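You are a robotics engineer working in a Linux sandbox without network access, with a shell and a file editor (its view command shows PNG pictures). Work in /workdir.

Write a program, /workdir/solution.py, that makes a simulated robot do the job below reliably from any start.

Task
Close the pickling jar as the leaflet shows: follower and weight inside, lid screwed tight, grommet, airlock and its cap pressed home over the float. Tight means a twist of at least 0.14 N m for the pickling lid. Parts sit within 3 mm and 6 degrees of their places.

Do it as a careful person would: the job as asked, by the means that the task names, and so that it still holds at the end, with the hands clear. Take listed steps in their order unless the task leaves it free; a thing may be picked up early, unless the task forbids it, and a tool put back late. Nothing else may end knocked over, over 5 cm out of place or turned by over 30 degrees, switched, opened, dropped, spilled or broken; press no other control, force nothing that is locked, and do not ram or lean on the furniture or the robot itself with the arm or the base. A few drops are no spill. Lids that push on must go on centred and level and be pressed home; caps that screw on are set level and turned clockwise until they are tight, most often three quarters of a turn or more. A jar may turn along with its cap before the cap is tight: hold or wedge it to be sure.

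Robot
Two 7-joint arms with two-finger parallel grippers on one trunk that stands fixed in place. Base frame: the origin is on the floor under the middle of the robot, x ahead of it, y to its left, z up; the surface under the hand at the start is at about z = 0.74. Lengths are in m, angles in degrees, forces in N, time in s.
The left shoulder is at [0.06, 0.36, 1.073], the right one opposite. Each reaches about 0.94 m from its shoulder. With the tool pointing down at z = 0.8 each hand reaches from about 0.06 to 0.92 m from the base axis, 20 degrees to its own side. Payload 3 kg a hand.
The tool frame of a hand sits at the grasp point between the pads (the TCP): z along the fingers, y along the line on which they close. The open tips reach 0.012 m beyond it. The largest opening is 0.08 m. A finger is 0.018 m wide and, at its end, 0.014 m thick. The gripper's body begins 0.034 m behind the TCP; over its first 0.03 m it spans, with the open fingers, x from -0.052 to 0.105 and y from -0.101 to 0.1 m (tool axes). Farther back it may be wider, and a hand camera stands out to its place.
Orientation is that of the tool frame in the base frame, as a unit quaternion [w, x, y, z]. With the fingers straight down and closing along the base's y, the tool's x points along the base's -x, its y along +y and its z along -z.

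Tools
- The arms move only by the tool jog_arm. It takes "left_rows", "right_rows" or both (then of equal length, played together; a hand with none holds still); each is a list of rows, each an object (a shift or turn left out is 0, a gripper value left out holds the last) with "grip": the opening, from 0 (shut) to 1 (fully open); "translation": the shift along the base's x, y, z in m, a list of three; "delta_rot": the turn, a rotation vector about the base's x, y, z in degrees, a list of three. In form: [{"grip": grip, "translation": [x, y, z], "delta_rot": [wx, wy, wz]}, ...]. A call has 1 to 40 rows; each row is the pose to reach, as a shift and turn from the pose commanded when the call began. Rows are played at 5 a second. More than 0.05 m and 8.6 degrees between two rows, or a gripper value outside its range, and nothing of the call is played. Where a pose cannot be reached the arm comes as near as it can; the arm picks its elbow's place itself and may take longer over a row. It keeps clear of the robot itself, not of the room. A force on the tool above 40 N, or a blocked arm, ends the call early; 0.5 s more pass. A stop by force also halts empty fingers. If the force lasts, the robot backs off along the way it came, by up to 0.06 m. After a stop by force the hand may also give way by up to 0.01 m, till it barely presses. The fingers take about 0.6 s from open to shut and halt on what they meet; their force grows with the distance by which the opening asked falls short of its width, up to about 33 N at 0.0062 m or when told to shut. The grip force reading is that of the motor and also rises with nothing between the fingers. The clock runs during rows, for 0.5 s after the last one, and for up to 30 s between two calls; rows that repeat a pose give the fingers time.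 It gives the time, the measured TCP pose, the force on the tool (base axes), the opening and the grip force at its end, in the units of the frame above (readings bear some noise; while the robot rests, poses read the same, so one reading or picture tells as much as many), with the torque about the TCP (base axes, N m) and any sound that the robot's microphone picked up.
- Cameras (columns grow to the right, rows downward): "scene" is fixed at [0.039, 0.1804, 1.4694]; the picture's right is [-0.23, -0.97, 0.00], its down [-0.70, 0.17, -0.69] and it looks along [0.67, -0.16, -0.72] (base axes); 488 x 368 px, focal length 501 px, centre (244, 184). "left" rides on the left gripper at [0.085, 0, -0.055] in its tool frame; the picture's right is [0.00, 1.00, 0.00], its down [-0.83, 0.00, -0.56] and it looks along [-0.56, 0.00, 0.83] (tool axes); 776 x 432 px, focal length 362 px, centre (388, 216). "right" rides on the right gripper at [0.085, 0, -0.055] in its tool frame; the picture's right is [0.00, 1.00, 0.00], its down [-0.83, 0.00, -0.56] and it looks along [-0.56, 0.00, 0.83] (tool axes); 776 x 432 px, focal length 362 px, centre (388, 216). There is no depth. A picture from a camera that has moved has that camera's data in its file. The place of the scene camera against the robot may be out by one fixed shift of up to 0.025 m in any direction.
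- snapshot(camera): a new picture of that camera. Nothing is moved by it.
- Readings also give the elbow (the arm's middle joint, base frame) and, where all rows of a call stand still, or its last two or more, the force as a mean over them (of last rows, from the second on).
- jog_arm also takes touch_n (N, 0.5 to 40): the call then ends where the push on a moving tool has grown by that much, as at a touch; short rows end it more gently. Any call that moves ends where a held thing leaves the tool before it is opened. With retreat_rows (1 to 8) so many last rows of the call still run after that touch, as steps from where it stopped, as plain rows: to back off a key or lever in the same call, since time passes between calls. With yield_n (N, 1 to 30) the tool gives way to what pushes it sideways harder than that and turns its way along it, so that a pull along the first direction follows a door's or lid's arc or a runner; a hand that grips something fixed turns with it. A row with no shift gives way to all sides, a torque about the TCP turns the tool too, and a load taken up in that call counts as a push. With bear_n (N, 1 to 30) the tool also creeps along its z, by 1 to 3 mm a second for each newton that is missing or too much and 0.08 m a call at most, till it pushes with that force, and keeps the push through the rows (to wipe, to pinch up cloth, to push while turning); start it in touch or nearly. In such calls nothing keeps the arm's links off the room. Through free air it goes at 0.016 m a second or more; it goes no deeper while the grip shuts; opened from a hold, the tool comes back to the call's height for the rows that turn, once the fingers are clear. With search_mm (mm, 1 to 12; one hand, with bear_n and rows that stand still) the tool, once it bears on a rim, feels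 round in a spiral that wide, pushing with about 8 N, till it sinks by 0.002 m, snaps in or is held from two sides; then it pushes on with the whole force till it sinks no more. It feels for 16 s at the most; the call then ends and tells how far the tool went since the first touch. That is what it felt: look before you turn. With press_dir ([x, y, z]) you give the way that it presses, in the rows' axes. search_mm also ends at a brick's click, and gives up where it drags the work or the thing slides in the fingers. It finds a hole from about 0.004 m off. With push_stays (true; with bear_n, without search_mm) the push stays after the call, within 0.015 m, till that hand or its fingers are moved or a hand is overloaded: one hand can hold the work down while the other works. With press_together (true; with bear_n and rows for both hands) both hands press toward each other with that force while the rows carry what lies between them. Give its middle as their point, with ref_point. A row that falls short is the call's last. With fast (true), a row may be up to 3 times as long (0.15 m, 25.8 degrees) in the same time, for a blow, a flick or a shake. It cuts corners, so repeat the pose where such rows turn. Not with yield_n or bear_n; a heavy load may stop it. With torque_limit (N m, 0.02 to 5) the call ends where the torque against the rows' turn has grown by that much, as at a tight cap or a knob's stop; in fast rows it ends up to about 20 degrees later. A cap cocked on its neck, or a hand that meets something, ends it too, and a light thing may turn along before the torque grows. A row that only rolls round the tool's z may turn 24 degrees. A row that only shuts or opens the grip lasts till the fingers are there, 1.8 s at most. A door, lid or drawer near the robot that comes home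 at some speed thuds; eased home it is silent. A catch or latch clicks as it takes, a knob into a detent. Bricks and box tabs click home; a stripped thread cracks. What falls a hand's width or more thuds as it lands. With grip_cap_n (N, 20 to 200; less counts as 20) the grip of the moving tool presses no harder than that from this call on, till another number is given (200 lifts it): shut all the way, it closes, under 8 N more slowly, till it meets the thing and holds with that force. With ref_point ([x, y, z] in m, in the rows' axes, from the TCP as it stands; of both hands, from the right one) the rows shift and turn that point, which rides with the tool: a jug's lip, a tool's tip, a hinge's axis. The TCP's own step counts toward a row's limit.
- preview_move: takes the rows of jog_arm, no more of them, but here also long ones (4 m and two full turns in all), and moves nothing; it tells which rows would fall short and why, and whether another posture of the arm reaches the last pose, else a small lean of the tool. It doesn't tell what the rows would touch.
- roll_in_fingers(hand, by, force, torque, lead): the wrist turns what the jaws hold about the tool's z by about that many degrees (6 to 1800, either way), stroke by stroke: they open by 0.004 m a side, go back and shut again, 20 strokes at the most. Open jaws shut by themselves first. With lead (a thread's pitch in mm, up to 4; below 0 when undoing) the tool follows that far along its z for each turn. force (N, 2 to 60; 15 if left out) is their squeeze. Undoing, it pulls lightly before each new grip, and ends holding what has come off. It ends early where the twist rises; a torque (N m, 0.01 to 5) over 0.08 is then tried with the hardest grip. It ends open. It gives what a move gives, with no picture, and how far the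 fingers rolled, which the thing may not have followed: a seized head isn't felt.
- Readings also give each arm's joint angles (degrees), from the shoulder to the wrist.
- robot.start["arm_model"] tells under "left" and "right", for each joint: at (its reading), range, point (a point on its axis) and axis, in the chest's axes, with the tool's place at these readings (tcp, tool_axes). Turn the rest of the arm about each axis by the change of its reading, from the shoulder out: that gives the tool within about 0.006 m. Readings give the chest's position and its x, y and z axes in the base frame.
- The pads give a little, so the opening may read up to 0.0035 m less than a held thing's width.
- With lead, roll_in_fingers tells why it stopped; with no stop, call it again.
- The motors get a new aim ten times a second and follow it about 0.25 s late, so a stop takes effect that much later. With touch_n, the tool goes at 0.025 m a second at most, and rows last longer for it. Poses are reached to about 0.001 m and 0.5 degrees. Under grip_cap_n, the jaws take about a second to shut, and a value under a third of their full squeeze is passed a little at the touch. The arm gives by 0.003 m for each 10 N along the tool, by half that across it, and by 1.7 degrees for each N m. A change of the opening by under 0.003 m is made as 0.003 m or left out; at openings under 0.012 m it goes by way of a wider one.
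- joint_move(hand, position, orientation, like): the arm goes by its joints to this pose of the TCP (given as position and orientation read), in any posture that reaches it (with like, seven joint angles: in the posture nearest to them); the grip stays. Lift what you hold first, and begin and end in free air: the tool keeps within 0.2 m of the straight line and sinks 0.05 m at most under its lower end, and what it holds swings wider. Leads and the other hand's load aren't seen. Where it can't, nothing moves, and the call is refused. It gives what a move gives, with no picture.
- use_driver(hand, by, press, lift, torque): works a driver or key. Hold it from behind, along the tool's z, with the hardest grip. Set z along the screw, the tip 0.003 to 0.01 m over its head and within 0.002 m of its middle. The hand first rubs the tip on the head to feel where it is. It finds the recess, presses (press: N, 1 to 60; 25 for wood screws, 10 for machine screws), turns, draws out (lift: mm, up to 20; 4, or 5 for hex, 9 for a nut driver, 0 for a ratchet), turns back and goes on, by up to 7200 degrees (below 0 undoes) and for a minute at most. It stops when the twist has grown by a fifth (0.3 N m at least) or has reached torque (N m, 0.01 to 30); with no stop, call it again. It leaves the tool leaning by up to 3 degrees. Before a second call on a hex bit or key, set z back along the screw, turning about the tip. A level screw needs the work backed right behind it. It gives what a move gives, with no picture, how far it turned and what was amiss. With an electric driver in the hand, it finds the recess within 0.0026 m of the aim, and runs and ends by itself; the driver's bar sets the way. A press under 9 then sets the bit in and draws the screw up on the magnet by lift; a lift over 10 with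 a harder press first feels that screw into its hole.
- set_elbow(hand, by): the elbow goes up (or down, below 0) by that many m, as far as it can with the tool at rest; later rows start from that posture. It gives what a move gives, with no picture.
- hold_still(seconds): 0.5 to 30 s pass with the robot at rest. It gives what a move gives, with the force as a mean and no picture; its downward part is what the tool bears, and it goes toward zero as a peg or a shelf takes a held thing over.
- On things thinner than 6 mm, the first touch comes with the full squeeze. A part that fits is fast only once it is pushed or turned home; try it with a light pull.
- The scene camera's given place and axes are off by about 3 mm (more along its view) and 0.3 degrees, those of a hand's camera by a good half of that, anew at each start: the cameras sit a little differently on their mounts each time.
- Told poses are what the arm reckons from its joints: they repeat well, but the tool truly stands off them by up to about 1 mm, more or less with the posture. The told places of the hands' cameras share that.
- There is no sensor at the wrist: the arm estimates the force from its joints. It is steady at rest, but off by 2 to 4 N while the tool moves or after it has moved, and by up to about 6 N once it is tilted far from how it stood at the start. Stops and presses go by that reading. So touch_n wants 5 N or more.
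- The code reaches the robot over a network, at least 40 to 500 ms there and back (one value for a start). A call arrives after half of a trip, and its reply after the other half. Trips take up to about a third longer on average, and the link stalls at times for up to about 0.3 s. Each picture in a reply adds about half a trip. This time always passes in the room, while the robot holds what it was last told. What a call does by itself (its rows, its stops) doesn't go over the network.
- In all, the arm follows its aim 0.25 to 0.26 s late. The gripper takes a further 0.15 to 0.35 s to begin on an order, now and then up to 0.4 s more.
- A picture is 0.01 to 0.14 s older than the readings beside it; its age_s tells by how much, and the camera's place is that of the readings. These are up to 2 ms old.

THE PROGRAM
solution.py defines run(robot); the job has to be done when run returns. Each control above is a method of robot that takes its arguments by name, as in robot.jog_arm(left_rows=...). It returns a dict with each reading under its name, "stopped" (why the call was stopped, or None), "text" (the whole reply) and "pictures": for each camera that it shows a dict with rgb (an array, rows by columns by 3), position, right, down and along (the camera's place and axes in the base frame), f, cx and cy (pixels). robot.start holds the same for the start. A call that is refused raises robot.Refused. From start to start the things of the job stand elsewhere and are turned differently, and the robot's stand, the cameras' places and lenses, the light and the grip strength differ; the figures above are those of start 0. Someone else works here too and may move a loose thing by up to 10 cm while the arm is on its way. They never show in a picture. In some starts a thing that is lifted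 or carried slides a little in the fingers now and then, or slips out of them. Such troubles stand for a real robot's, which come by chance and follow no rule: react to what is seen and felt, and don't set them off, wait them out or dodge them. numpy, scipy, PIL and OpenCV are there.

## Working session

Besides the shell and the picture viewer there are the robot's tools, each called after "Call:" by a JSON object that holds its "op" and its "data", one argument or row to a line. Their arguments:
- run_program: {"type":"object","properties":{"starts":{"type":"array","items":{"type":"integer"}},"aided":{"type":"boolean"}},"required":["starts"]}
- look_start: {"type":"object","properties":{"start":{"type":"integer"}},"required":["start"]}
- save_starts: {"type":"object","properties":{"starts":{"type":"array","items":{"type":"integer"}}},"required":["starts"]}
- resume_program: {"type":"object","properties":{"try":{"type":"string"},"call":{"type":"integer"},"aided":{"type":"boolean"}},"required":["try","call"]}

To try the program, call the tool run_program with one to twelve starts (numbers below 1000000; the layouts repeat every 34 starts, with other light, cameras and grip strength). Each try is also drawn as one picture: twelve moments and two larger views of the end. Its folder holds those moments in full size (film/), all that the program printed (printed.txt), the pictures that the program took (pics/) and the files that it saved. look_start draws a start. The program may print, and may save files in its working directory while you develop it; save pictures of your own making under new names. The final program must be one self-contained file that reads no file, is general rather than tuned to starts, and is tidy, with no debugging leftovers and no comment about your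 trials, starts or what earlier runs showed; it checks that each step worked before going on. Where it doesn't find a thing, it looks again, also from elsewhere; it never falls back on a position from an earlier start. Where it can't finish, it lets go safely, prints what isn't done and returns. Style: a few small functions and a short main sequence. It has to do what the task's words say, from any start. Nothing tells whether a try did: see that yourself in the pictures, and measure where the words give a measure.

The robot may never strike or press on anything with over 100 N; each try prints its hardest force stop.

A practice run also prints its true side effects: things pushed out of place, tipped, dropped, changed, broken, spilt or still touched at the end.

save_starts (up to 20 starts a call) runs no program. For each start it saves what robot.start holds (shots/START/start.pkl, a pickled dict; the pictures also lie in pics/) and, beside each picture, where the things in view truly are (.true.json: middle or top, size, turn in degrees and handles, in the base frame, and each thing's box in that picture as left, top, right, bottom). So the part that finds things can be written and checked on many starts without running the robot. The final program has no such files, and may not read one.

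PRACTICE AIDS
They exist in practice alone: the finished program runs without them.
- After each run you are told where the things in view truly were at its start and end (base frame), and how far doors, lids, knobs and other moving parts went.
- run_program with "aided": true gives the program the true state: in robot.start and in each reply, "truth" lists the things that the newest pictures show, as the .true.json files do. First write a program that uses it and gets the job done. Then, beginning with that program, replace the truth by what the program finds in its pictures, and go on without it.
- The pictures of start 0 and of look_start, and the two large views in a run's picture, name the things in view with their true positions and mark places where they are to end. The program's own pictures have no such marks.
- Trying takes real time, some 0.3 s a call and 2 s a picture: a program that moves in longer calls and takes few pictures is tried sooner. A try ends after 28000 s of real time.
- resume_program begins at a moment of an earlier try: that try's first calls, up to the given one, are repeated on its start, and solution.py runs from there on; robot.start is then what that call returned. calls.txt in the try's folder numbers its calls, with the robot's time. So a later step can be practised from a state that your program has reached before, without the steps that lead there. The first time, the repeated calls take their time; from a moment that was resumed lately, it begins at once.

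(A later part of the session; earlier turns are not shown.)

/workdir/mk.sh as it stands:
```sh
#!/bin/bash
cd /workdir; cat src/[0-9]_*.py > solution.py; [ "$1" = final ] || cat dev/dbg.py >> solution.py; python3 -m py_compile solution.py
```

```bash
cd /workdir && cat src/3_moving.py src/4_bench.py
```

```text
# ---------------------------------------------------------------- moving

def attitude(yaw, tilt=0.0):
    """The tool pointing down, its camera looking along yaw; tilt raises the camera's side."""
    return Rot.from_euler('yz', [180 + tilt, yaw], degrees=True)


def box(x, y, z, step=0.012):
    sides = [np.linspace(low, high, int((high - low) / step) + 2) for low, high in (x, y, z)]
    return np.stack(np.meshgrid(*sides), -1).reshape(-1, 3)


@cache
def fingers(opening):
    """Points on the fingers in tool axes: tip and shank of each."""
    half = opening / 2
    tip = box((-0.01, 0.01), (half, half + 0.015), (-0.006, 0.013))
    shank = np.vstack([tip[tip[:, 2] < 0], box((-0.012, 0.012), (half + 0.005, half + 0.034), (-0.034, -0.028))])
    return [piece * [1, side, 1] for side in (1, -1) for piece in (tip, shank)]


PAD, TIP = 0.0035, 0.0125  # the pads' middle and the finger tips, beyond the TCP
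HAND = np.vstack([box((-0.023, 0.023), (-0.104, 0.104), (-0.045, -0.034)),
                  box((-0.034, 0.034), (-0.104, 0.104), (-0.125, -0.07), 0.02),
                  box((-0.054, -0.03), (-0.015, 0.015), (-0.082, -0.044), 0.02),
                  box((0.074, 0.112), (-0.015, 0.015), (-0.084, -0.047), 0.02)])
UPPER_ARM, FOREARM, STRETCH = 0.327, 0.393, 0.717
HUB = 0.207  # from the TCP back to the wrist's last joint

# A thing in the fingers: its foot in tool axes, the tool's tilt that sets it upright, and where it came from.
Hold = namedtuple('Hold', 'name offset tilt origin')


class Arm:
    """One arm: its readings, its moves and its camera."""

    def __init__(self, robot, side):
        start, model = robot.start, robot.start['arm_model'][side]
        self.robot, self.side = robot, side
        self.shoulder = np.array(start['chest position']) + np.array(model['point'][1]) @ start['chest axes']
        self.pan, self.sense = np.sign([model['axis'][joint][2] for joint in (0, 6)])
        self.rolls = np.sort(self.sense * np.array(model['range'][6])) + [20, -20]
        self.sideways = 90 * np.sign(self.rolls.sum())
        self.correction, self.calibrated, self.hold, self.snaps = np.zeros(3), False, None, 0
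        self.read(start)

    def bearing(self, point):
        return np.degrees(np.arctan2(point[1] - self.shoulder[1], point[0] - self.shoulder[0]))

    def read(self, reply):
        self.pos, self.twist = np.array(reply[self.side + '_position']), reply[self.side + '_wrist_torque'][2]
        self.width = reply[self.side + '_width']
        self.turn = Rot.from_quat(np.roll(reply[self.side + '_orientation'], -1))
        x, y, _ = self.turn.as_matrix().T
        wound = self.bearing(self.pos) + self.sense * reply[self.side + '_joint angles'][6]
        self.yaw = wound + (np.degrees(np.arctan2(-y[0], y[1])) - wound + 180) % 360 - 180
        self.tilt = np.degrees(np.arcsin(x[2]))

    def ask(self, control, **arguments):
        """Call the robot. Keeps count of the push fits that are heard to snap home or to pop apart."""
        try:
            reply = getattr(self.robot, control)(**arguments)
        except self.robot.Refused as refusal:
            raise Trouble(refusal) from refusal
        if control != 'snapshot':
            self.read(reply)
        heard = reply.get('heard') or ''
        self.snaps += heard.count('snap') - heard.count('pop')
        if self.hold and ('left the tool' in (reply.get('stopped') or '') or 'thud' in heard):
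            name, self.hold = self.hold.name, None
            raise Trouble(f'the {name} slipped out of the fingers')
        return reply

    def jog(self, rows, **options):
        """Play rows. Returns why they were stopped, if they were."""
        return self.ask('jog_arm', **{self.side + '_rows': rows}, **options)['stopped']

    def move(self, pos, yaw=None, tilt=None, opening=None, step=0.03, dwell=0, **options):
        """Go straight to a pose. Returns why the move was stopped, if it was."""
        begin = np.array([self.yaw, self.tilt])
        turn = np.array([0 if yaw is None else yaw - self.yaw, 0 if tilt is None else tilt - self.tilt])
        shift = np.array(pos) - self.pos
        count = int(max(np.linalg.norm(shift) / step, np.linalg.norm(turn) / 7.5)) + 1
        if count + dwell > 40:
            return (self.move(self.pos + shift / 2, *(begin + turn / 2), opening, step, **options)
                    or self.move(pos, *(begin + turn), opening, step, dwell, **options))
        grip = {} if opening is None else {'grip': min(opening / 0.08, 1.0)}
        rows = [{'translation': list(t * shift), **grip,
                 'delta_rot': list((attitude(*(begin + t * turn)) * self.turn.inv()).as_rotvec(degrees=True))}
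                for t in np.arange(1, count + 1) / count]
        return self.jog(rows + rows[-1:] * dwell, **options)

    def go(self, pos, *turn, **options):
        """A move that has to arrive without meeting anything."""
        if self.move(pos, *turn, **options) or np.linalg.norm(self.pos - pos) > 0.02:
            raise Trouble(f'the {self.side} hand did not get to its place')

    def rise(self, height, **options):
        if self.pos[2] < height - 0.005:
            self.go([*self.pos[:2], height], **options)

    def travel(self, pos, yaw, tilt=0.0, opening=None):
        """Go up, across and warily down to a pose. A short way above the jar's height needs no climb."""
        short = apart(pos, self.pos) < 0.06 and min(pos[2], self.pos[2]) > TABLE + size('jar')[1]
        height = max(pos[2], self.pos[2] if short else TRAVEL)
        self.rise(height)
        self.go([*pos[:2], height], yaw, tilt, opening)
        if pos[2] < height - 0.002:
            self.go(pos, yaw, tilt, step=0.02, touch_n=15)

    def lower(self, pos, yaw, tilt, approach=0.012):
        """Come down in shrinking steps, each of which takes out the error of the last. True if it got there."""
        for height in (approach, 0.5 * approach, 0.2 * approach, 0):
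            if self.move(pos + UP * height, yaw, tilt, step=0.005, touch_n=7):
                return False
        return np.linalg.norm(self.pos - pos) < 0.004

    def swing(self, pos, yaw, tilt=0.0):
        """Go high over the table by the joints, which also raises an elbow that has crept aside."""
        self.rise(TRAVEL)
        if self.pos[2] < TRAVEL + 0.04:
            self.go(self.pos + 0.06 * (UP + unit(self.shoulder - self.pos)))
        bearing, orientation = self.bearing(pos), np.roll(attitude(yaw, tilt).as_quat(), 1)
        try:
            stopped = self.ask('joint_move', hand=self.side, position=list(pos), orientation=list(orientation),
                               like=[self.pan * bearing, 0, 0, 110, 0, 70, self.sense * (yaw - bearing)])['stopped']
        except Trouble:
            stopped = self.move(pos, yaw, tilt)
        if stopped:
            raise Trouble(f'the {self.side} hand met something on its way')

    def face(self, point, yaw, tilt):
        """Swing toward a point, staying well within reach."""
        way = (point - self.shoulder) * [1, 1, 0]
        hub = self.shoulder + way * min(1, 0.55 / np.linalg.norm(way)) + (HUB + 0.02) * UP
        self.swing(hub + attitude(yaw, tilt).apply(HUB * UP), yaw, tilt)

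    def park(self):
        home = self.shoulder + [0.19, 0.06 * np.sign(self.shoulder[1]), 0.23]
        if np.linalg.norm(self.pos - home) > 0.02:
            self.swing(home, 0)

    def grip(self, opening, force=200):
        self.jog([{'grip': min(opening / 0.08, 1.0)}] * 2, grip_cap_n=force)

    def let_go(self):
        self.hold = None
        self.grip(self.width + 0.014)
        self.rise(self.pos[2] + 0.035, step=0.008)

    def placing(self, foot, yaw):
        """The pose in which the held thing stands at this foot, as upright as the hand can tilt over a table."""
        name, offset, upright, _ = self.hold
        for tilt in np.linspace(upright, 0, 100):
            pos = UP * underside(name, upright - tilt) - attitude(yaw, tilt).apply(offset)
            if pos[2] + attitude(yaw, tilt).apply(HAND)[:, 2].min() > 0.002:
                break
        return foot + pos, yaw, tilt

    def look(self):
        self.ask('hold_still', seconds=0.5)
        picture = self.ask('snapshot', camera=self.side)['pictures'][self.side]
        hidden = [self.pos + self.turn.apply(piece) for piece in fingers(self.width)]
        return View(picture, self.turn.apply(self.correction), hidden)

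    def joints(self, pos, along):
        """The wrist and the raised elbow for a tool that points along this way."""
        hub, elbow = pos - HUB * along, self.shoulder
        for _ in range(2):
            wrist = hub + 0.088 * unit(elbow - hub - along * ((elbow - hub) @ along))
            way, span = unit(self.shoulder - wrist), np.linalg.norm(self.shoulder - wrist)
            ahead = min((FOREARM ** 2 - UPPER_ARM ** 2 + span ** 2) / (2 * span), FOREARM)
            elbow = wrist + ahead * way + unit(UP - way * way[2]) * np.sqrt(FOREARM ** 2 - ahead ** 2)
        return wrist, elbow

    def slack(self, pos, along=-UP):
        """How much farther the arm could stretch and the wrist bend back, at this pose and on the way down to it."""
        wrists = [self.joints(np.array([*pos[:2], z]), along)[0] for z in (pos[2], TRAVEL)]
        bend = (pos - HUB * along - wrists[0]) @ unit((pos - self.shoulder) * [1, 1, 0]) + 0.03
        return min(STRETCH - np.linalg.norm(wrists - self.shoulder, axis=1).max(), bend)

    def balls(self, pos, along):
        """Middles and radii of balls that fill the wrist and the forearm, which bulge on the inner side."""
        wrist, elbow = self.joints(pos, along)
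        back = unit(elbow - wrist)
        inner = unit(np.cross(back, along)) * np.sign(self.shoulder[1])
        middles = [pos - 0.15 * along, pos - HUB * along, wrist + 0.04 * inner, wrist + 0.08 * inner,
                   wrist + 0.06 * back + 0.085 * inner, wrist + 0.12 * back + 0.085 * inner]
        return np.vstack([middles, np.linspace(wrist, elbow, 9)]), np.r_[0.05, 0.05, 0.06, 0.06, 0.045, 0.045, [0.065] * 9]


# ---------------------------------------------------------------- knowing where things are, and planning

ROOM = 0.005  # the room that a hand should have on all sides
TILTS = (0, 12, 20, 25, 30, 38, -12, -20)
STATIONS = ([((0.40, 0.02, 1.2), -15, 10), ((0.42, 0.04, 1.2), -90, 22), ((0.64, 0.02, 1.17), -90, 22),
             ((0.62, 0.15, 1.17), -140, 15)],
            [((0.45, -0.1, 1.15), -110, 30), ((0.7, 0.15, 1.12), -60, 15), ((0.45, 0.2, 1.15), -30, 20)])
VIVID_FIRST = ('float', 'cap', 'grommet', 'lid', 'weight', 'jar', 'airlock', 'follower')

Grasp = namedtuple('Grasp', 'gap arm yaw tilt')


def opening_for(name):
    return PARTS[name].grip[0] / 1000 + 0.016


def grasp_point(name, foot, yaw, tilt):
    """The TCP for holding an upright thing; a tilted pad is raised by what its corner dips."""
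    dip = 0.009 * (np.cos(np.radians(tilt)) + abs(np.sin(np.radians(tilt))) - 1)
    return foot + UP * (PARTS[name].grip[1] / 1000 + dip) - attitude(yaw, tilt).apply(UP * PAD)


class Bench:
    """The table as last seen: the feet of the jar and of the loose parts, the leaflet, and what is on the jar."""

    def __init__(self, robot):
        self.arms = [Arm(robot, 'left'), Arm(robot, 'right')]
        self.arm, self.stack, self.feet = self.arms[0], ['jar'], {}
        self.leaflet = self.block = self.inland = self.handled = None

    def use(self, arm):
        """Give the table to this arm."""
        for other in self.arms:
            if other is not arm:
                other.park()
        self.arm = arm
        return arm

    def seat(self, name):
        return self.feet['jar'] + UP * PARTS[name].seat / 1000

    def snaps(self):
        return sum(arm.snaps for arm in self.arms)

    def survey(self):
        """Look over the whole table, from more places if something is missing. Returns the views."""
        held = {arm.hold.name: arm.hold.origin for arm in self.arms if arm.hold}
        wanted = [name for name in VIVID_FIRST if name not in self.stack[1:] and name not in held]
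        arm, views, before = self.use(self.arms[0]), [], self.feet
        arm.rise(TRAVEL)
        if not arm.hold:
            arm.grip(0.08)
        for stations in STATIONS:
            for station in stations:
                arm.swing(*station)
                views.append(arm.look())
            self.inland, self.leaflet, self.feet = find_table(views), find_leaflet(views) or self.leaflet, dict(held)
            if all([self.locate(name, views) for name in wanted]) and self.leaflet:
                break
        if 'airlock' in self.feet and 'airlock' not in held:
            self.block = resting('block', self.feet['airlock'])
        if 'jar' not in self.feet:
            self.feet = before
            raise Trouble('the jar is not to be seen')
        return views

    def locate(self, name, views, near=None):
        """Find a thing anywhere, or close to a foot, and note its place."""
        height = TABLE + size(name)[1] * dict(follower=0.1, jar=0.5).get(name, 0.75)
        foot = resting(name, spot(name, views, height, self.vacant())[0]) if near is None else near
        search = 35 if near is None and name == 'jar' else 12
        loads = self.loads() if name == 'jar' else [()]
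        seen = clearest(match(name, views, foot, (search, search, 0, 0), load=load) for load in loads)
        found = seen.clarity > (0.25 if search > 12 else 0.36) and (name == 'jar' or seen.colour > 0.2)
        if found:
            self.feet[name] = seen.foot
        return found

    def seek(self, name, views):
        """The middle of a part that may lie anywhere, also on top of other things."""
        middle, best = None, 0.1
        for height in TABLE + np.arange(0.005, 0.22, 0.005):
            in_sight = sum(view.plan(view.open, height) for view in views) > min(len(views) - 0.5, 2.5)
            xy, score = spot(name, views, height, in_sight & (self.leaflet_gap(level(height)) > 0.005))
            if score > best:
                middle, best = np.r_[xy, height], score
        if middle is None:
            raise Trouble(f'the {name} is not to be found')
        return middle

    def loads(self):
        """What the jar may bear: the parts in place, without or with the next one, which may stand proud."""
        fixed = [(name, PARTS[name].seat) for name in self.stack[1:]]
        return [fixed] + [[*fixed, (name, PARTS[name].seat + proud)]
                          for name in ORDER[len(self.stack):][:1] for proud in (0, 3, 6)]

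    def vacant(self):
        """The grid cells on which nothing is known to stand."""
        taken = [apart(GRID, foot) < size(name)[0] + 0.005 for name, foot in self.feet.items()]
        return ~np.any([*taken, self.leaflet_gap(level(TABLE)) < 0.005], 0)

    def leaflet_gap(self, points):
        if not self.leaflet:
            return np.ones(points.shape[:-1])
        edge, facing = self.leaflet
        offset, height, lean = points[..., :2] - edge, points[..., 2] - TABLE, np.radians(LEAFLET_LEAN)
        return np.max([offset @ facing * np.cos(lean) + height * np.sin(lean), height - LEAFLET_HEIGHT,
                       abs(offset @ [-facing[1], facing[0]]) - LEAFLET_WIDTH / 2], 0)

    def columns(self, name):
        """All but the named thing as upright cylinders: foot, radius, height."""
        things = [(foot, *size(other)) for other, foot in self.feet.items() if other not in (name, *self.stack)]
        if name != 'jar':
            things += [(self.feet['jar'], 0.042, 0.1), (self.feet['jar'], 0.028, 0.14)]
            things += [(self.seat(other), *size(other)) for other in self.stack[1:]]
        return things + ([] if self.block is None else [(self.block, BLOCK_RADIUS, BLOCK_HEIGHT)])

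    def room(self, name, foot):
        """The room round a thing's own body at this foot."""
        gaps = [apart(foot, base) - radius for base, radius, _ in self.columns(name)]
        return min(self.leaflet_gap(foot), *gaps) - size(name)[0]

    def gap(self, name, foot, arm, yaw, tilt):
        """The least room round the hand and arm as they hold the thing there; below 0 if that can't be."""
        pos, turn = grasp_point(name, foot, yaw, tilt), attitude(yaw, tilt)
        slack = arm.slack(pos, turn.apply(UP))
        if slack < 0:
            return slack
        hand = pos + turn.apply(np.vstack([HAND, *fingers(opening_for(name))]))
        balls, radii = arm.balls(pos, turn.apply(UP))
        points, gaps = np.vstack([hand, balls]), []
        for base, radius, height in self.columns(name):
            out, over = apart(points, base) - radius, points[:, 2] - base[2] - height
            gaps.append(np.where((out > 0) & (over > 0), np.hypot(out, over), np.maximum(out, over)))
        gaps = np.min([*gaps, self.leaflet_gap(points)], 0) - np.r_[np.zeros(len(hand)), radii]
        return min(slack, gaps.min(), hand[:len(HAND), 2].min() - TABLE, (balls[:, 2] - radii).min() - TABLE)

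    def grasps(self, name, foot, arms, tilts=(0,)):
        for tilt, arm in product(tilts, arms):
            for yaw in arm.bearing(foot) + np.arange(*arm.rolls, 9):
                yield Grasp(self.gap(name, foot, arm, yaw, tilt), arm, yaw, tilt)

    def best_grasp(self, name, arms, tilts=(0,)):
        """The roomiest grasp; of like ones that with the arm in use, and with the least roll and tilt."""
        def merit(grasp):
            roll = grasp.yaw - grasp.arm.bearing(self.feet[name])
            return (min(grasp.gap, 0.015) + 0.02 * min(grasp.gap, 0.04) + 0.003 * (grasp.arm is self.arm)
                    - 1e-5 * abs(roll) - 1e-4 * abs(grasp.tilt))
        return max(self.grasps(name, self.feet[name], arms, tilts), key=merit)

    def reaching(self, room):
        """The arms that can work over the jar with the tool upright and with this much reach to spare."""
        return [arm for arm in self.arms if arm.slack(self.seat('lid')) > room]

    def builders(self):
        """The arms to work over the jar with, that in use first."""
        arms = self.reaching(ROOM) or self.reaching(0)
        if not arms:
            raise Trouble('the jar is out of reach')
        return sorted(arms, key=lambda arm: arm is not self.arm)

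    def imagine(self, **changes):
        other = copy.copy(self)
        vars(other).update(changes)
        return other

    def hindrance(self, name, room=ROOM):
        """At a thing's turn: 0 if it can be used where it stands, 1 if it has to be moved first, else 2."""
        then = self.imagine(stack=ORDER[:max(ORDER.index(name), 1)])

        def fits(arms, tilts):
            return any(grasp.gap > room for grasp in then.grasps(name, self.feet[name], arms, tilts))

        if self.reaching(room) if name == 'jar' else fits(self.reaching(ROOM), (0,)):
            return 0
        return 1 if name != 'airlock' and fits(self.arms, TILTS) else 2

    def places(self, name, origin):
        """The free places for a thing, from its origin outward."""
        if name == 'airlock':
            return [resting(name, self.block)]
        cells = np.vstack([origin[:2], GRID[::5, ::5][self.inland[::5, ::5] > size(name)[0] + 0.03]])
        cells = cells[np.argsort(apart(cells, origin))][:150 if name == 'jar' else None]
        return (resting(name, xy) for xy in cells if self.room(name, resting(name, xy)) > 2 * ROOM)

    def landing(self, name, foot, arm, yaw, tilt):
        """A roomy yaw, near this one if can be, at which the arm can leave the thing at this foot, or None."""
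        gaps = {grasp.yaw: grasp.gap for grasp in self.grasps(name, foot, [arm], [tilt])}
        end = max(gaps, key=lambda option: min(gaps[option], 4 * ROOM) - 1e-5 * abs(option - yaw))
        if name == 'jar':  # it is carried just over the table
            path = zip(np.linspace(self.feet[name], foot, 8)[1:], np.linspace(yaw, end, 8)[1:])
            if any(min(self.room(name, at), self.gap(name, at, arm, turn, tilt)) < ROOM for at, turn in path):
                return None
        return end if gaps[end] > ROOM else None

    def plan_shift(self, target, room):
        """A move that eases the target and hinders nothing else: the thing, its grasp, its new foot and yaw."""
        level = self.hindrance(target)
        if not level:
            return None
        levels = {name: self.hindrance(name) for name in self.feet}
        for name in sorted(self.feet, key=lambda name: apart(self.feet[name], self.feet[target]) + (name == 'jar')):
            if not self.worth_moving(name, target, level, room):
                continue
            grasp = self.best_grasp(name, self.arms, TILTS)
            for foot in self.places(name, self.feet[name]) if grasp.gap > ROOM else ():
                moved = self.imagine(feet={**self.feet, name: foot})
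                if moved.hindrance(target, room) < level:
                    yaw = self.landing(name, foot, *grasp[1:])
                    if yaw is not None and all(moved.hindrance(other) <= levels[other] for other in levels):
                        return name, grasp, foot, yaw
        return None

    def worth_moving(self, name, target, level, room):
        if name == 'jar':
            return 'grommet' not in self.stack and (target == 'jar' or level == 2)
        without = self.imagine(feet={other: foot for other, foot in self.feet.items() if other != name})
        return name != 'airlock' and (name == target or without.hindrance(target, room) < level)
```

```bash
cd /workdir && cat src/5_job.py
```

```text
# ---------------------------------------------------------------- taking and leaving

def hover(bench, name, foot, grasp):
    """Bring the open hand over a thing."""
    gap, arm, yaw, tilt = grasp
    if gap < 0:
        raise Trouble(f'no hand can get at the {name}')
    bench.use(arm).face(foot, yaw, tilt)
    arm.travel(grasp_point(name, foot, yaw, tilt) + 0.05 * UP, yaw, tilt, opening_for(name))


def seize(name, foot, grasp):
    """Come down on a thing and grip it."""
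    _, arm, yaw, tilt = grasp
    width = PARTS[name].grip[0] / 1000
    if not arm.lower(grasp_point(name, foot, yaw, tilt), yaw, tilt):
        raise Trouble(f'the fingers did not get down to the {name}')
    arm.grip(width - 0.003 if name == 'grommet' else 0, 200 if name in ('jar', 'lid') else 20)
    if abs(arm.width - width) > 0.006:
        raise Trouble(f'the fingers missed the {name}')


def take(bench, name, grasp):
    """Look at the thing from close by, grip it and lift it a little."""
    arm, bench.handled = grasp.arm, name
    hover(bench, name, bench.feet[name], grasp)
    if not bench.locate(name, [arm.look()], bench.feet[name]):
        raise Trouble(f'the {name} is not where it was')
    foot = bench.feet[name]
    seize(name, foot, grasp)
    arm.hold = Hold(name, arm.turn.inv().apply(foot - arm.pos), grasp.tilt, foot)
    arm.rise(arm.pos[2] + 0.015, step=0.008)


def check_hold(arm, view):
    """Measure how the part sits in the fingers now. False if it can't be made out."""
    name, offset, tilt, _ = arm.hold
    upright = arm.turn * attitude(0, tilt).inv()
    soft = name == 'grommet'
    squeeze = min((1000 * arm.width + 0.8) / PARTS[name].grip[0], 1) if soft else 1
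    seen = clearest((match(name, [view], arm.pos + arm.turn.apply(offset), (play, 1.5, 8, 9), upright, squeeze)
                     for play in ((0, 6) if soft else (6,))), margin=0.25)
    if seen.clarity < 0.4 and seen.colour < 0.05:
        arm.hold = None
        raise Trouble(f'the {name} is no longer in the fingers')
    if seen.clarity > 0.5:
        lean = (upright.inv() * seen.turn).as_rotvec(degrees=True)[1]
        arm.hold = arm.hold._replace(offset=arm.turn.inv().apply(seen.foot - arm.pos), tilt=tilt - lean)
    return seen.clarity > 0.5


def feel_in(arm, place, yaw, depth):
    """Lower the held thing till it touches; if that is on the rim of its hole, feel round. True if it went in."""
    def on_rim():
        return arm.pos[2] - arm.placing(place, yaw)[0][2] > max(RIM * depth, 0.005)

    if arm.lower(*arm.placing(place + (depth + 0.003) * UP, yaw)):
        arm.move(*arm.placing(place - 0.002 * UP, yaw), step=0.002, touch_n=6)
    if on_rim():
        arm.jog([{}] * 3, bear_n=8, search_mm=3, press_dir=list(-UP))
    return not on_rim()


def set_down(bench, arm, foot, yaw):
    name = arm.hold.name
    if name == 'jar':
        arm.move(*arm.placing(foot + 0.015 * UP, yaw), step=0.008, touch_n=15)
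    else:
        arm.face(foot, *arm.placing(foot, yaw)[1:])
        arm.travel(*arm.placing(foot + 0.04 * UP, yaw))
        check_hold(arm, arm.look())
    if not feel_in(arm, foot, yaw, BLOCK_HEIGHT - BLOCK_FLOOR if name == 'airlock' else 0):
        raise Trouble(f'the {name} does not come down to rest')
    arm.let_go()
    bench.feet[name] = foot


def put_back(bench, arm):
    """Leave the held thing where it came from, or as near to there as can be."""
    name, _, _, origin = arm.hold
    pos, _, tilt = arm.placing(0 * UP, 0)
    lift = UP * (pos[2] - grasp_point(name, 0 * UP, 0, tilt)[2] + ROOM)
    for foot in bench.places(name, origin):
        yaw = bench.landing(name, foot + lift, arm, arm.bearing(foot) + arm.sideways, tilt)
        if yaw is not None:
            return set_down(bench, bench.use(arm), foot, yaw)
    raise Trouble(f'there is no free place for the {name}')


def clear_way(bench):
    """Move things till an upright hand can use each of them when its turn comes."""
    for _ in range(8):
        plans = (bench.plan_shift(name, room) for name in ORDER if name in bench.feet for room in (0.014, 0.008))
        plan = next(filter(None, plans), None)
        if not plan:
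            break
        name, grasp, foot, yaw = plan
        take(bench, name, grasp)
        set_down(bench, grasp.arm, foot, yaw)


# ---------------------------------------------------------------- setting things right

def look_round(bench, name, middle):
    """Pictures of a part from four sides, each from as low as there is room."""
    arm, views = max(bench.arms, key=lambda arm: arm.slack(middle)), []
    for yaw in arm.bearing(middle) + np.linspace(*arm.rolls, 4):
        feet = (middle + UP * height for height in np.arange(0, 0.2, 0.02))
        foot = next((foot for foot in feet if bench.gap(name, foot + 0.04 * UP, arm, yaw, 0) > 2 * ROOM), None)
        if foot is not None:
            hover(bench, name, foot, Grasp(0, arm, yaw, 0))
            views.append(arm.look())
    if len(views) < 2:
        raise Trouble(f'no hand can get at the {name}')
    return views


def take_fallen(bench, name, seen):
    """Grip a fallen part across its axis, with the hand tilted such that it can tip the part far toward upright."""
    def upright(grasp):
        x, _, z = attitude(grasp.yaw, grasp.tilt).inv().apply(axis)
        return np.degrees(np.arctan2(x, -z))

    def merit(grasp):
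        skew = abs(attitude(grasp.yaw).apply([0, 1, 0]) @ axis)
        left = max(upright(grasp) - 55, -25 - upright(grasp), 0)
        return min(grasp.gap, ROOM) + 0.02 * min(grasp.gap, 0.04) - 0.01 * skew ** 2 - 3e-5 * left - 1e-6 * abs(grasp.tilt)

    axis = seen.turn.apply(UP)
    pad = np.maximum(seen.foot + 0.7 * size(name)[1] * axis, [-9, -9, TABLE + 0.011])
    foot = pad - UP * PARTS[name].grip[1] / 1000
    grasp = max(bench.grasps(name, foot, bench.arms, (*TILTS, -25)), key=merit)
    arm = grasp.arm
    hover(bench, name, foot, grasp)
    seize(name, foot, grasp)
    arm.hold = Hold(name, arm.turn.inv().apply(seen.foot - arm.pos) * [1, 0, 1], upright(grasp), resting(name, pad))
    return arm


def take_if_fallen(bench, name, views):
    """Look closely at a part. Unless it stands on the table or over its seat, take it and return the arm."""
    views = look_round(bench, name, bench.seek(name, views))
    seen = match_fallen(name, views, bench.seek(name, views))
    if seen.clarity < 0.4 or seen.colour < 0.2:
        raise Trouble(f'the {name} is not to be found')
    bench.feet.pop(name, None)
    if seen.turn.apply(UP)[2] > 0.9:
        if seen.foot[2] < resting(name, seen.foot)[2] + 0.005:
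            bench.feet[name] = resting(name, seen.foot)
            return None
        if name == ORDER[len(bench.stack)] and apart(seen.foot, bench.feet['jar']) < 0.007:
            return None
    return take_fallen(bench, name, seen)


def recover(bench):
    """Get the hands free, look at everything anew, and stand up the part last handled if it has fallen."""
    if not bench.arm.hold:
        bench.arm.let_go()
    for _ in range(6):
        views = bench.survey()
        holder = next((arm for arm in bench.arms if arm.hold), None)
        if not holder and bench.handled not in (None, *bench.stack):
            holder = take_if_fallen(bench, bench.handled, views)
        if not holder:
            return
        put_back(bench, holder)
    raise Trouble(f'the {bench.handled} does not stay upright')


# ---------------------------------------------------------------- working over the jar

def view_jar(bench, arm, name, roll):
    """A picture of the jar from a little to its side, high enough for this part to pass under the hand."""
    jar = bench.feet['jar']
    yaw, above = arm.bearing(jar) + roll, bench.seat(name) + UP * (entry(name) + size(name)[1] + 0.035)
    aside = above - attitude(yaw).apply([0.025, 0, 0])
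    bench.use(arm).travel(aside if arm.slack(aside) > 0 else above, yaw, opening=None if arm.hold else 0.08)
    view = arm.look()
    if not bench.locate('jar', [view], jar):
        raise Trouble('the jar is not where it was')
    return view


def calibrate(bench, arm, name):
    """Find how the camera sits on its hand, by looking at the jar from four sides."""
    rows, values = [], []
    for roll in np.linspace(*arm.rolls, 4):
        view = view_jar(bench, arm, name, roll)
        rows.extend(np.c_[-arm.turn.as_matrix(), np.eye(3)[:, :2]])
        values.extend(match('jar', [view], bench.feet['jar'], (4, 4, 3, 0), load=bench.loads()[0]).foot - UP * TABLE)
    solution = np.linalg.lstsq(rows, values, rcond=None)[0]
    if abs(rows @ solution - values).max() > 0.003:
        raise Trouble('the views of the jar disagree')
    arm.correction, arm.calibrated = solution[:3], True
    bench.feet['jar'] = resting('jar', solution[3:])


def line_up(bench, arm, name):
    """Measure the held part and its place in one picture. Returns the place."""
    view, base = view_jar(bench, arm, name, arm.sideways), PARTS[name].base
    if not check_hold(arm, view):
        raise Trouble(f'the {name} has shifted in the fingers')
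    seen = match(base, [view], bench.seat(base), (4, 4, 0, 0))
    if seen.clarity < 0.5:
        raise Trouble(f'the {base} is not to be seen')
    return seen.foot + bench.seat(name) - bench.seat(base)


def drop_in(arm, place, yaw, depth):
    """Lower the held part till the finger tips are just over the rim round it. True if nothing was in its way."""
    pos, yaw, tilt = arm.placing(place, yaw)
    return arm.lower(np.array([*pos[:2], place[2] + depth + TIP + 0.002]), yaw, tilt, approach=0.024)


def put_on(bench, name):
    """Fetch a part, bring it into its place as far as the fingers can follow, and let it go."""
    grasp = bench.best_grasp(name, bench.builders())
    arm = grasp.arm
    take(bench, name, grasp)
    for _ in range(3):
        place = line_up(bench, arm, name)
        if (feel_in if name in FASTENING else drop_in)(arm, place, arm.yaw, entry(name)):
            del bench.feet[name]
            return arm.let_go()
        arm.rise(arm.pos[2] + 0.03, step=0.008)
    raise Trouble(f'the {name} does not go in')


def find_on_jar(bench, arm, name):
    """The foot of a part that was left on the jar, from two sides."""
    views = [view_jar(bench, arm, name, roll) for roll in (0, arm.sideways)]
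    seen = match(name, views, bench.seat(name) + entry(name) / 2 * UP, (7, 7, 500 * entry(name) + 3, 0))
    if seen.clarity < 0.5 or seen.colour < 0.3:
        raise Trouble(f'the {name} is not to be seen')
    return seen.foot


def felt_twist(arm):
    """The twist that the fingers hold: what the wrist's reading loses when they open."""
    held = arm.twist
    arm.grip(0.08)
    return held - arm.twist


def screw(bench, arm, name, foot):
    """One clockwise stroke, bearing down to hold the jar. True once the lid takes a firm twist step after step."""
    first, *yaws = arm.bearing(foot) + np.arange(arm.rolls[1], arm.rolls[0], -15)
    pos, loose = grasp_point(name, foot, first, 0), 360 * (foot[2] - bench.seat(name)[2] - 0.0007) / PITCH
    twists = []
    arm.travel(pos + 0.03 * UP, first, opening=0.08)
    if not arm.lower(pos, first, 0):
        raise Trouble('the fingers did not get down to the lid')
    for yaw in yaws:
        if arm.width > 0.07:
            arm.grip(0)
        arm.go(arm.pos, yaw, 0, dwell=3, bear_n=25)
        if first - yaw > loose:
            twists.append(felt_twist(arm))
        if sum(twists[-3:]) > 0.6:
            break
    arm.let_go()
    return sum(twists[-3:]) > 0.6


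def press(bench, arm, name, foot):
    """Push on the part with the finger tips, a little harder each time. True once it has snapped home."""
    top, yaw, snaps = foot + UP * (size(name)[1] + TIP), arm.yaw, PUSH_FITS.index(name) + 1
    arm.travel(top + 0.025 * UP, yaw, opening=0.02 if name == 'airlock' else 0)
    if arm.lower(top + 0.004 * UP, yaw, 0):
        arm.move(top - 0.012 * UP, yaw, 0, step=0.002, touch_n=6)
    way = 0.12 * unit((arm.shoulder - top) * [1, 1, 0]) - UP  # a loaded hand gives outward
    for depth in np.arange(0.005, 0.024, 0.002):
        if bench.snaps() >= snaps or arm.jog([{'translation': list(t * depth * way)} for t in (0.5, 1, 1, 0.5, 0)]):
            break
    arm.rise(arm.pos[2] + 0.035, step=0.008)
    return bench.snaps() >= snaps


FASTENING = dict(lid=screw, grommet=press, airlock=press, cap=press)


def secure(bench, name):
    """Look at a part on the jar and work on it till it is down in its seat and fast."""
    fast, bench.handled = name not in FASTENING, name
    for _ in range(7):
        arm = bench.builders()[0]
        foot = find_on_jar(bench, arm, name)
        proud = foot[2] - bench.seat(name)[2]
        if fast and proud < 0.003:
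            return
        if name in FASTENING and proud < RIM * entry(name):
            fast = FASTENING[name](bench, arm, name, foot)
        else:
            bench.feet[name] = foot
            put_on(bench, name)
    raise Trouble(f'the {name} does not go home')


# ---------------------------------------------------------------- the job

def install(bench, name):
    """Get one part into its place, starting afresh after any trouble. True if it is there."""
    for attempt in range(6):
        try:
            if attempt or not bench.feet:
                recover(bench)
            clear_way(bench)
            for arm in reversed(bench.builders()):
                if not arm.calibrated:
                    calibrate(bench, arm, name)
            if name in bench.feet:
                put_on(bench, name)
            secure(bench, name)
            bench.stack.append(name)
            return True
        except Trouble as trouble:
            print(f'Trouble with the {name}: {trouble}')
    return False


def withdraw(bench):
    """Put down what is held and take the hands away."""
    for arm in bench.arms:
        try:
            if arm.hold:
                put_back(bench, arm)
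            elif arm is bench.arm:
                arm.let_go()
            arm.park()
        except Trouble as trouble:
            print(f'The {arm.side} hand is not clear: {trouble}')


def run(robot):
    bench = Bench(robot)
    done = all(install(bench, name) for name in ORDER[1:])
    withdraw(bench)
    print('The jar is closed.' if done else 'Not done: ' + ', '.join(ORDER[len(bench.stack):]))
```

```bash
cd /workdir && ./mk.sh && cat dev/dbg.py && cat dev/sum.sh && cat dev/x30.py && ls runs | tail -5 && (time python3 dev/plan.py $(seq 0 33)) 2>&1 | tail -50
```

```text
# ======== development wrapper ========
import pickle as _pickle, time as _time, traceback as _tb
_LOG = open('log.txt', 'w'); _T = {}; _N = [0]; _PIC = []
_NAMES = dict(jar='pickling jar', follower='pickle follower', weight='pickling weight', lid='pickling lid', grommet='rubber grommet', airlock='airlock', float='airlock float', cap='airlock cap', block='drying block')
def _p(*a): print(*a, file=_LOG, flush=True)
def _upd(o):
    for t in o.get('truth', []):
        for k, n in _NAMES.items():
            if t['name'] == n: _T[k] = t
class _Robot:
    def __init__(s, r): s._r, s.start, s.Refused = r, r.start, r.Refused; _upd(r.start)
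    def __getattr__(s, f):
        def call(**k):
            o = getattr(s._r, f)(**k); _N[0] += 1; _upd(o)
            extra = [l for l in o['text'].split('\n') if not l.startswith(('clock', 'left_', 'right_', 'chest', 'stops so far')) and 'joints allow' not in l]
            if f == 'snapshot': _p(f'#{_N[0]} snap', o.get('heard') or ''); return o
            if f == 'hold_still' and not extra: return o
            side = 'right' if 'right_rows' in k or k.get('hand') == 'right' else 'left'
            g = lambda key: o[f'{side}_{key}']
            m = Rot.from_quat(np.roll(g('orientation'), -1)).as_matrix()
            opts = {a: b for a, b in k.items() if 'rows' not in a} if f != 'joint_move' else 'SWING'
            _p(f'#{_N[0]} {o["clock"]:.1f} {side[0]} {g("position")} yaw {np.degrees(np.arctan2(-m[0,1], m[1,1])):.1f} tilt {np.degrees(np.arcsin(m[2,0])):.1f},{np.degrees(np.arcsin(m[2,1])):.1f} F {g("force")} Tz {g("wrist_torque")[2]} w {g("width")} g {g("grasp_force")} E {np.round(g("elbow"), 2).tolist()} J {np.round(g("joint angles")).astype(int).tolist()}', opts or '', *[e[:260] for e in extra])
            return o
        return call
def _wrap(name, show=None):
    f = globals().get(name)
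    if f is None: return
    def g(*a, **k):
        if not show: _p('>>', name, *[x for x in a if isinstance(x, str)], *[f'gap {x.gap*1000:.0f} {x.arm.side} yaw {x.yaw:.0f} tilt {x.tilt}' for x in a if isinstance(x, Grasp)])
        try: r = f(*a, **k)
        except Trouble as t:
            if not getattr(t, 'seen', 0): _p('!! TROUBLE', name, t); t.seen = 1
            raise
        if show: show(r, *a, **k)
        return r
    globals()[name] = g
    for k, v in FASTENING.items():
        if v is f: FASTENING[k] = g
def _match(r, name, views, foot, spread, turn=Rot.identity(), squeeze=1, load=()):
    if _QUIET[0]: return
    t = _T.get(name); tr = ''
    if t: tr = f" | truth err {np.round((r.foot + r.turn.apply(UP * size(name)[1] / 2) - t['centre']) * 1000, 1)} tilt {t['tilt']}"
    _p(f'     match {name}{"+%s@%s" % load[-1] if load else ""} x{len(views)} s{spread[0]} {np.round(r.foot, 4)} d {np.round(turn.inv().apply(r.foot - foot) * 1000, 1)} lean {(turn.inv() * r.turn).as_rotvec(degrees=True)[1]:.1f} clar {r.clarity:.2f} col {r.colour:.2f}{tr}')
_wrap('match', _match)
_seek = Bench.seek
def _seek2(b, name, views):
    r = _seek(b, name, views); _p(f'     seek {name} x{len(views)} {np.round(r, 3)} truth', _T.get(name)); return r
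Bench.seek = _seek2
_QUIET = [0]
_mf = match_fallen
def match_fallen(name, views, middle):
    _QUIET[0] = 1; r = _mf(name, views, middle); _QUIET[0] = 0
    _p('     fallen', np.round(r.turn.as_euler('YZY', degrees=True) if 0 else r.turn.apply(UP), 2)); _match(r, name, views, middle, (0,), r.turn); return r
_wrap('find_leaflet', lambda r, *a: _p('     leaflet', r))
for _f in 'install calibrate take set_down put_back line_up drop_in feel_in put_on find_on_jar screw press recover withdraw look_round take_fallen take_if_fallen'.split(): _wrap(_f)
_wrap('felt_twist', lambda r, arm: _p(f'     twist {r:.2f} jar', _T.get('jar', {}).get('yaw'), 'lid', _T.get('lid', {}).get('yaw')))
_wrap('calibrate', lambda r, b, arm, name: _p('     correction', np.round(arm.correction * 1000, 2)))
_print = print
def print(*a, **k):
    if 'file' in k or not str(a[0]).startswith('Trouble'): _print(*a, **k)
    if 'file' not in k: _p('PRINT', *a)
_run = run
def run(robot):
    try: _run(_Robot(robot))
    except Exception as e: _p(_tb.format_exc()); _print('CRASH', repr(e)); raise SystemExit(1) from None
    _p('END', {k: (t['centre'], t['tilt']) for k, t in _T.items()})
#!/bin/bash
for r in runs/$1_*; do echo "$r: $(grep -h '^!!' $r/log.txt | cut -c12-70 | uniq -c | tr -s ' ' | tr '\n' ';')"; echo "   heard: $(grep -oE '^#[0-9]+|heard: (snap|pop|thud|click|crack)[a-z, ]{0,6}' $r/log.txt | grep -B1 heard | grep -v '^--' | tr '\n' ' ' | sed 's/heard: //g') | twists $(grep -h '  twist' $r/log.txt | awk '{printf "%s ", $2}') | searches $(grep -c search_mm $r/log.txt)"; grep -h "hardest" $r/log.txt | tail -1 | grep -oE "hardest.*"; done

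def tip_over(bench, name, passes):
    """Experiment: lay a part down (1 pass) or turn it over (2 passes), blind."""
    grasp = max(bench.grasps(name, bench.feet[name], bench.arms, (-25,)), key=lambda g: min(g.gap, 0.02) - 1e-5 * abs(abs(g.yaw - g.arm.bearing(bench.feet[name])) - 110))
    if grasp.gap < 0.003: _p('SKIP', name); return False
    arm = grasp.arm
    take(bench, name, grasp)
    h = arm.hold
    def pose(hold, foot, yaw, want):
        for tilt in np.arange(want, 0, -1):
            pos = UP * (underside(name, hold.tilt - tilt) + 0.001) - attitude(yaw, tilt).apply(hold.offset)
            if pos[2] + attitude(yaw, tilt).apply(HAND)[:, 2].min() > 0.002: break
        return foot + pos, yaw, tilt
    pos, _, tilt = pose(h, 0 * UP, 0, 65)
    lift = UP * (pos[2] - grasp_point(name, 0 * UP, 0, tilt)[2] + ROOM)
    for foot in bench.places('lid' if name == 'airlock' else name, h.origin):
        yaw = arm.bearing(foot) + arm.sideways
        if bench.room(name, foot) > 0.035 and bench.gap(name, foot + lift, arm, yaw, tilt) > ROOM and bench.gap(name, foot + lift, arm, yaw, -25) > 0.0: break
    else:
        _p('NO PLACE', name); put_back(bench, arm); return False
    p, yaw, tilt = pose(h, foot, yaw, 65)
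    arm.face(foot, yaw, tilt); arm.travel(p + 0.03 * UP, yaw, tilt); arm.lower(p, yaw, tilt)
    _p('TIPPED', name, tilt + 25)
    arm.let_go(); arm.look(); _p('   TRUTH', _T.get(name))
    bench.feet[name] = resting('lid', p)
    if passes == 2:
        t = _T[name]; c = np.array(t['centre']); r, hh = size(name)
        axis = attitude(yaw).apply([-1, 0, 0])
        f = c - axis * hh / 2; pad = np.maximum(c, [-9, -9, TABLE + 0.011]); v = pad - UP * PARTS[name].grip[1] / 1000
        g = Grasp(1, arm, yaw, -25); hover(bench, name, v, g); seize(name, v, g)
        h = arm.hold = Hold(name, arm.turn.inv().apply(f - arm.pos), -115, foot)
        p, yaw, tilt = pose(h, foot, yaw, 65)
        arm.face(foot, yaw, tilt); arm.travel(p + 0.03 * UP, yaw, tilt); arm.lower(p, yaw, tilt)
        _p('TIPPED', name, tilt + 115)
        arm.let_go(); arm.look(); _p('   TRUTH', _T.get(name))
    return True


def run(robot):
    bench = Bench(robot)
    recover(bench); clear_way(bench)
    for arm in bench.reaching(0): calibrate(bench, arm, 'follower')
    k = int(robot.start['truth'][0]['centre'][0] * 1000) % 2
    for name, passes in [('cap', 2), ('float', 1 + k), ('grommet', 2 - k), ('lid', 2), ('follower', 1), ('airlock', 1)]:
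        try:
            _p('==== CASE', name, passes)
            if tip_over(bench, name, passes):
                bench.handled = name
                recover(bench)
                _p('==== RESULT', name, _T.get(name))
        except Trouble as t:
            _p('==== FAILED', name, t, _T.get(name)); bench.handled = None
            try: recover(bench)
            except Trouble: break
040_start32
040_start33
040_start9
041_start17
041_start7
0 ok  8s <follower 96mm r t30 g16 dy-19> <cap 35mm r t0 g29 dy-3> fol r18 wei r24 lid r30 gro r37 air r28 flo r33 cap r15
1 ok  2s <lid 57mm l t-12 g22 dy-49> fol l22 wei r22 lid r16 gro r17 air r28 flo r42 cap r26
2 ok  1s <weight 29mm l t-12 g22 dy-28> fol l44 wei l18 lid l22 gro l34 air l28 flo l20 cap l35
3 ok  8s <lid 66mm l t-20 g10 dy-45> <float 19mm l t30 g17 dy-1> fol l45 wei l37 lid l15 gro l13 air l28 flo r16 cap r26
4 ok  2s <follower 53mm l t-20 g38 dy17> fol l18 wei l17 lid l28 gro l30 air l28 flo l24 cap l48
5 ok  0s fol l27 wei r39 lid r49 gro r16 air r28 flo r46 cap r38
6 ok  0s fol l51 wei r36 lid r19 gro r18 air r28 flo r30 cap r41
7 ok  0s fol l34 wei l31 lid l49 gro l48 air l28 flo l47 cap l48
8 ok  11s <jar 46mm r t-12 g25 dy1> <follower 167mm l t-20 g16 dy85> fol r14 wei r47 lid r32 gro r16 air r28 flo r66 cap r44
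9 ok  1s <weight 43mm l t-20 g19 dy15> fol l19 wei r15 lid l41 gro l21 air l22 flo r16 cap r20
10 ok  6s <follower 124mm l t-20 g29 dy-8> fol r16 wei r24 lid r12 gro r36 air r28 flo r37 cap r13
11 ok  6s <weight 31mm l t-12 g28 dy7> <float 38mm l t30 g16 dy-245> fol l32 wei r16 lid r17 gro l20 air l14 flo l14 cap l34
12 ok  0s fol l14 wei l32 lid r39 gro r4! air r28 flo r24 cap r48
13 ok  39s <jar 63mm l t-12 g24 dy-4> <follower 101mm r t38 g9 dy-55> <float 156mm r t0 g18 dy-212> fol r16 wei r20 lid r32 gro r48 air r20 flo r14 cap r48
14 ok  4s <cap 43mm l t0 g31 dy8> fol r47 wei l36 lid l28 gro l5 air l28 flo l17 cap l12
15 ok  0s fol l42 wei l6 lid l12 gro l20 air l25 flo l56 cap l48
16 ok  0s fol r32 wei l17 lid l49 gro r16 air r28 flo r26 cap r28
17 ok  0s fol l29 wei l31 lid l17 gro l38 air l28 flo l28 cap l46
18 ok  2s <follower 47mm l t-12 g18 dy27> fol l16 wei r14 lid r49 gro r31 air r28 flo l66 cap l36
19 ok  0s fol l29 wei l40 lid r23 gro r17 air r28 flo r59 cap r44
20 ok  19s <jar 46mm l t0 g109 dy-1> <weight 93mm l t30 g12 dy99> fol l34 wei l15 lid l5 gro l44 air l9 flo l15 cap l33
21 ok  0s fol l18 wei l37 lid l17 gro l42 air l28 flo l66 cap l48
22 ok  3s <follower 22mm l t-12 g31 dy-0> <lid 51mm l t-12 g17 dy-55> fol l25 wei l38 lid l18 gro l23 air l28 flo l8 cap l34
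23 ok  0s fol l44 wei l23 lid l39 gro l21 air l28 flo l29 cap l24
24 ok  13s <grommet 16mm l t-12 g12 dy26> <float 18mm l t-12 g15 dy10> <float 67mm l t-12 g17 dy-72> fol r7 wei r25 lid r39 gro r16 air r28 flo l17 cap l48
25 ok  5s <follower 23mm l t-20 g22 dy-1> <float 25mm l t20 g15 dy-11> fol r15 wei r28 lid l22 gro l5! air l28 flo r15 cap r37
26 ok  1s fol l25 wei l43 lid r32 gro r39 air r28 flo r66 cap r15
27 ok  3s <lid 66mm l t-20 g17 dy-28> fol r31 wei r34 lid l18 gro l26 air l28 flo l65 cap l31
28 ok  8s <jar 38mm l t0 g70 dy3> <follower 60mm r t-20 g14 dy71> fol r15 wei r37 lid l7 gro l38 air l28 flo l46 cap l39
29 ok  24s <follower 189mm l t38 g13 dy-0> <lid 30mm l t0 g16 dy-56> fol r16 wei r32 lid r16 gro r13 air r28 flo r7 cap r41
30 ok  8s <weight 91mm l t-20 g12 dy-21> fol r29 wei r16 lid r41 gro r20 air r28 flo r66 cap r21
31 ok  4s <follower 33mm r t-12 g21 dy0> <lid 26mm r t-12 g38 dy-1> <float 35mm r t-12 g17 dy17> fol r19 wei r30 lid r21 gro r16 air r28 flo r16 cap r39
32 ok  8s fol l36 <lid 62mm l t-20 g10 dy-34> wei r16 lid l15 gro r36 air r28 flo r17 cap r37
33 ok  26s <weight 155mm r t-12 g5 dy-7> <grommet 9mm r t12 g8 dy-0> fol r32 wei l17 lid l33 gro r14 air r28 flo r66 cap r33

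real	3m34.051s
user	3m33.366s
sys	0m0.144s
```

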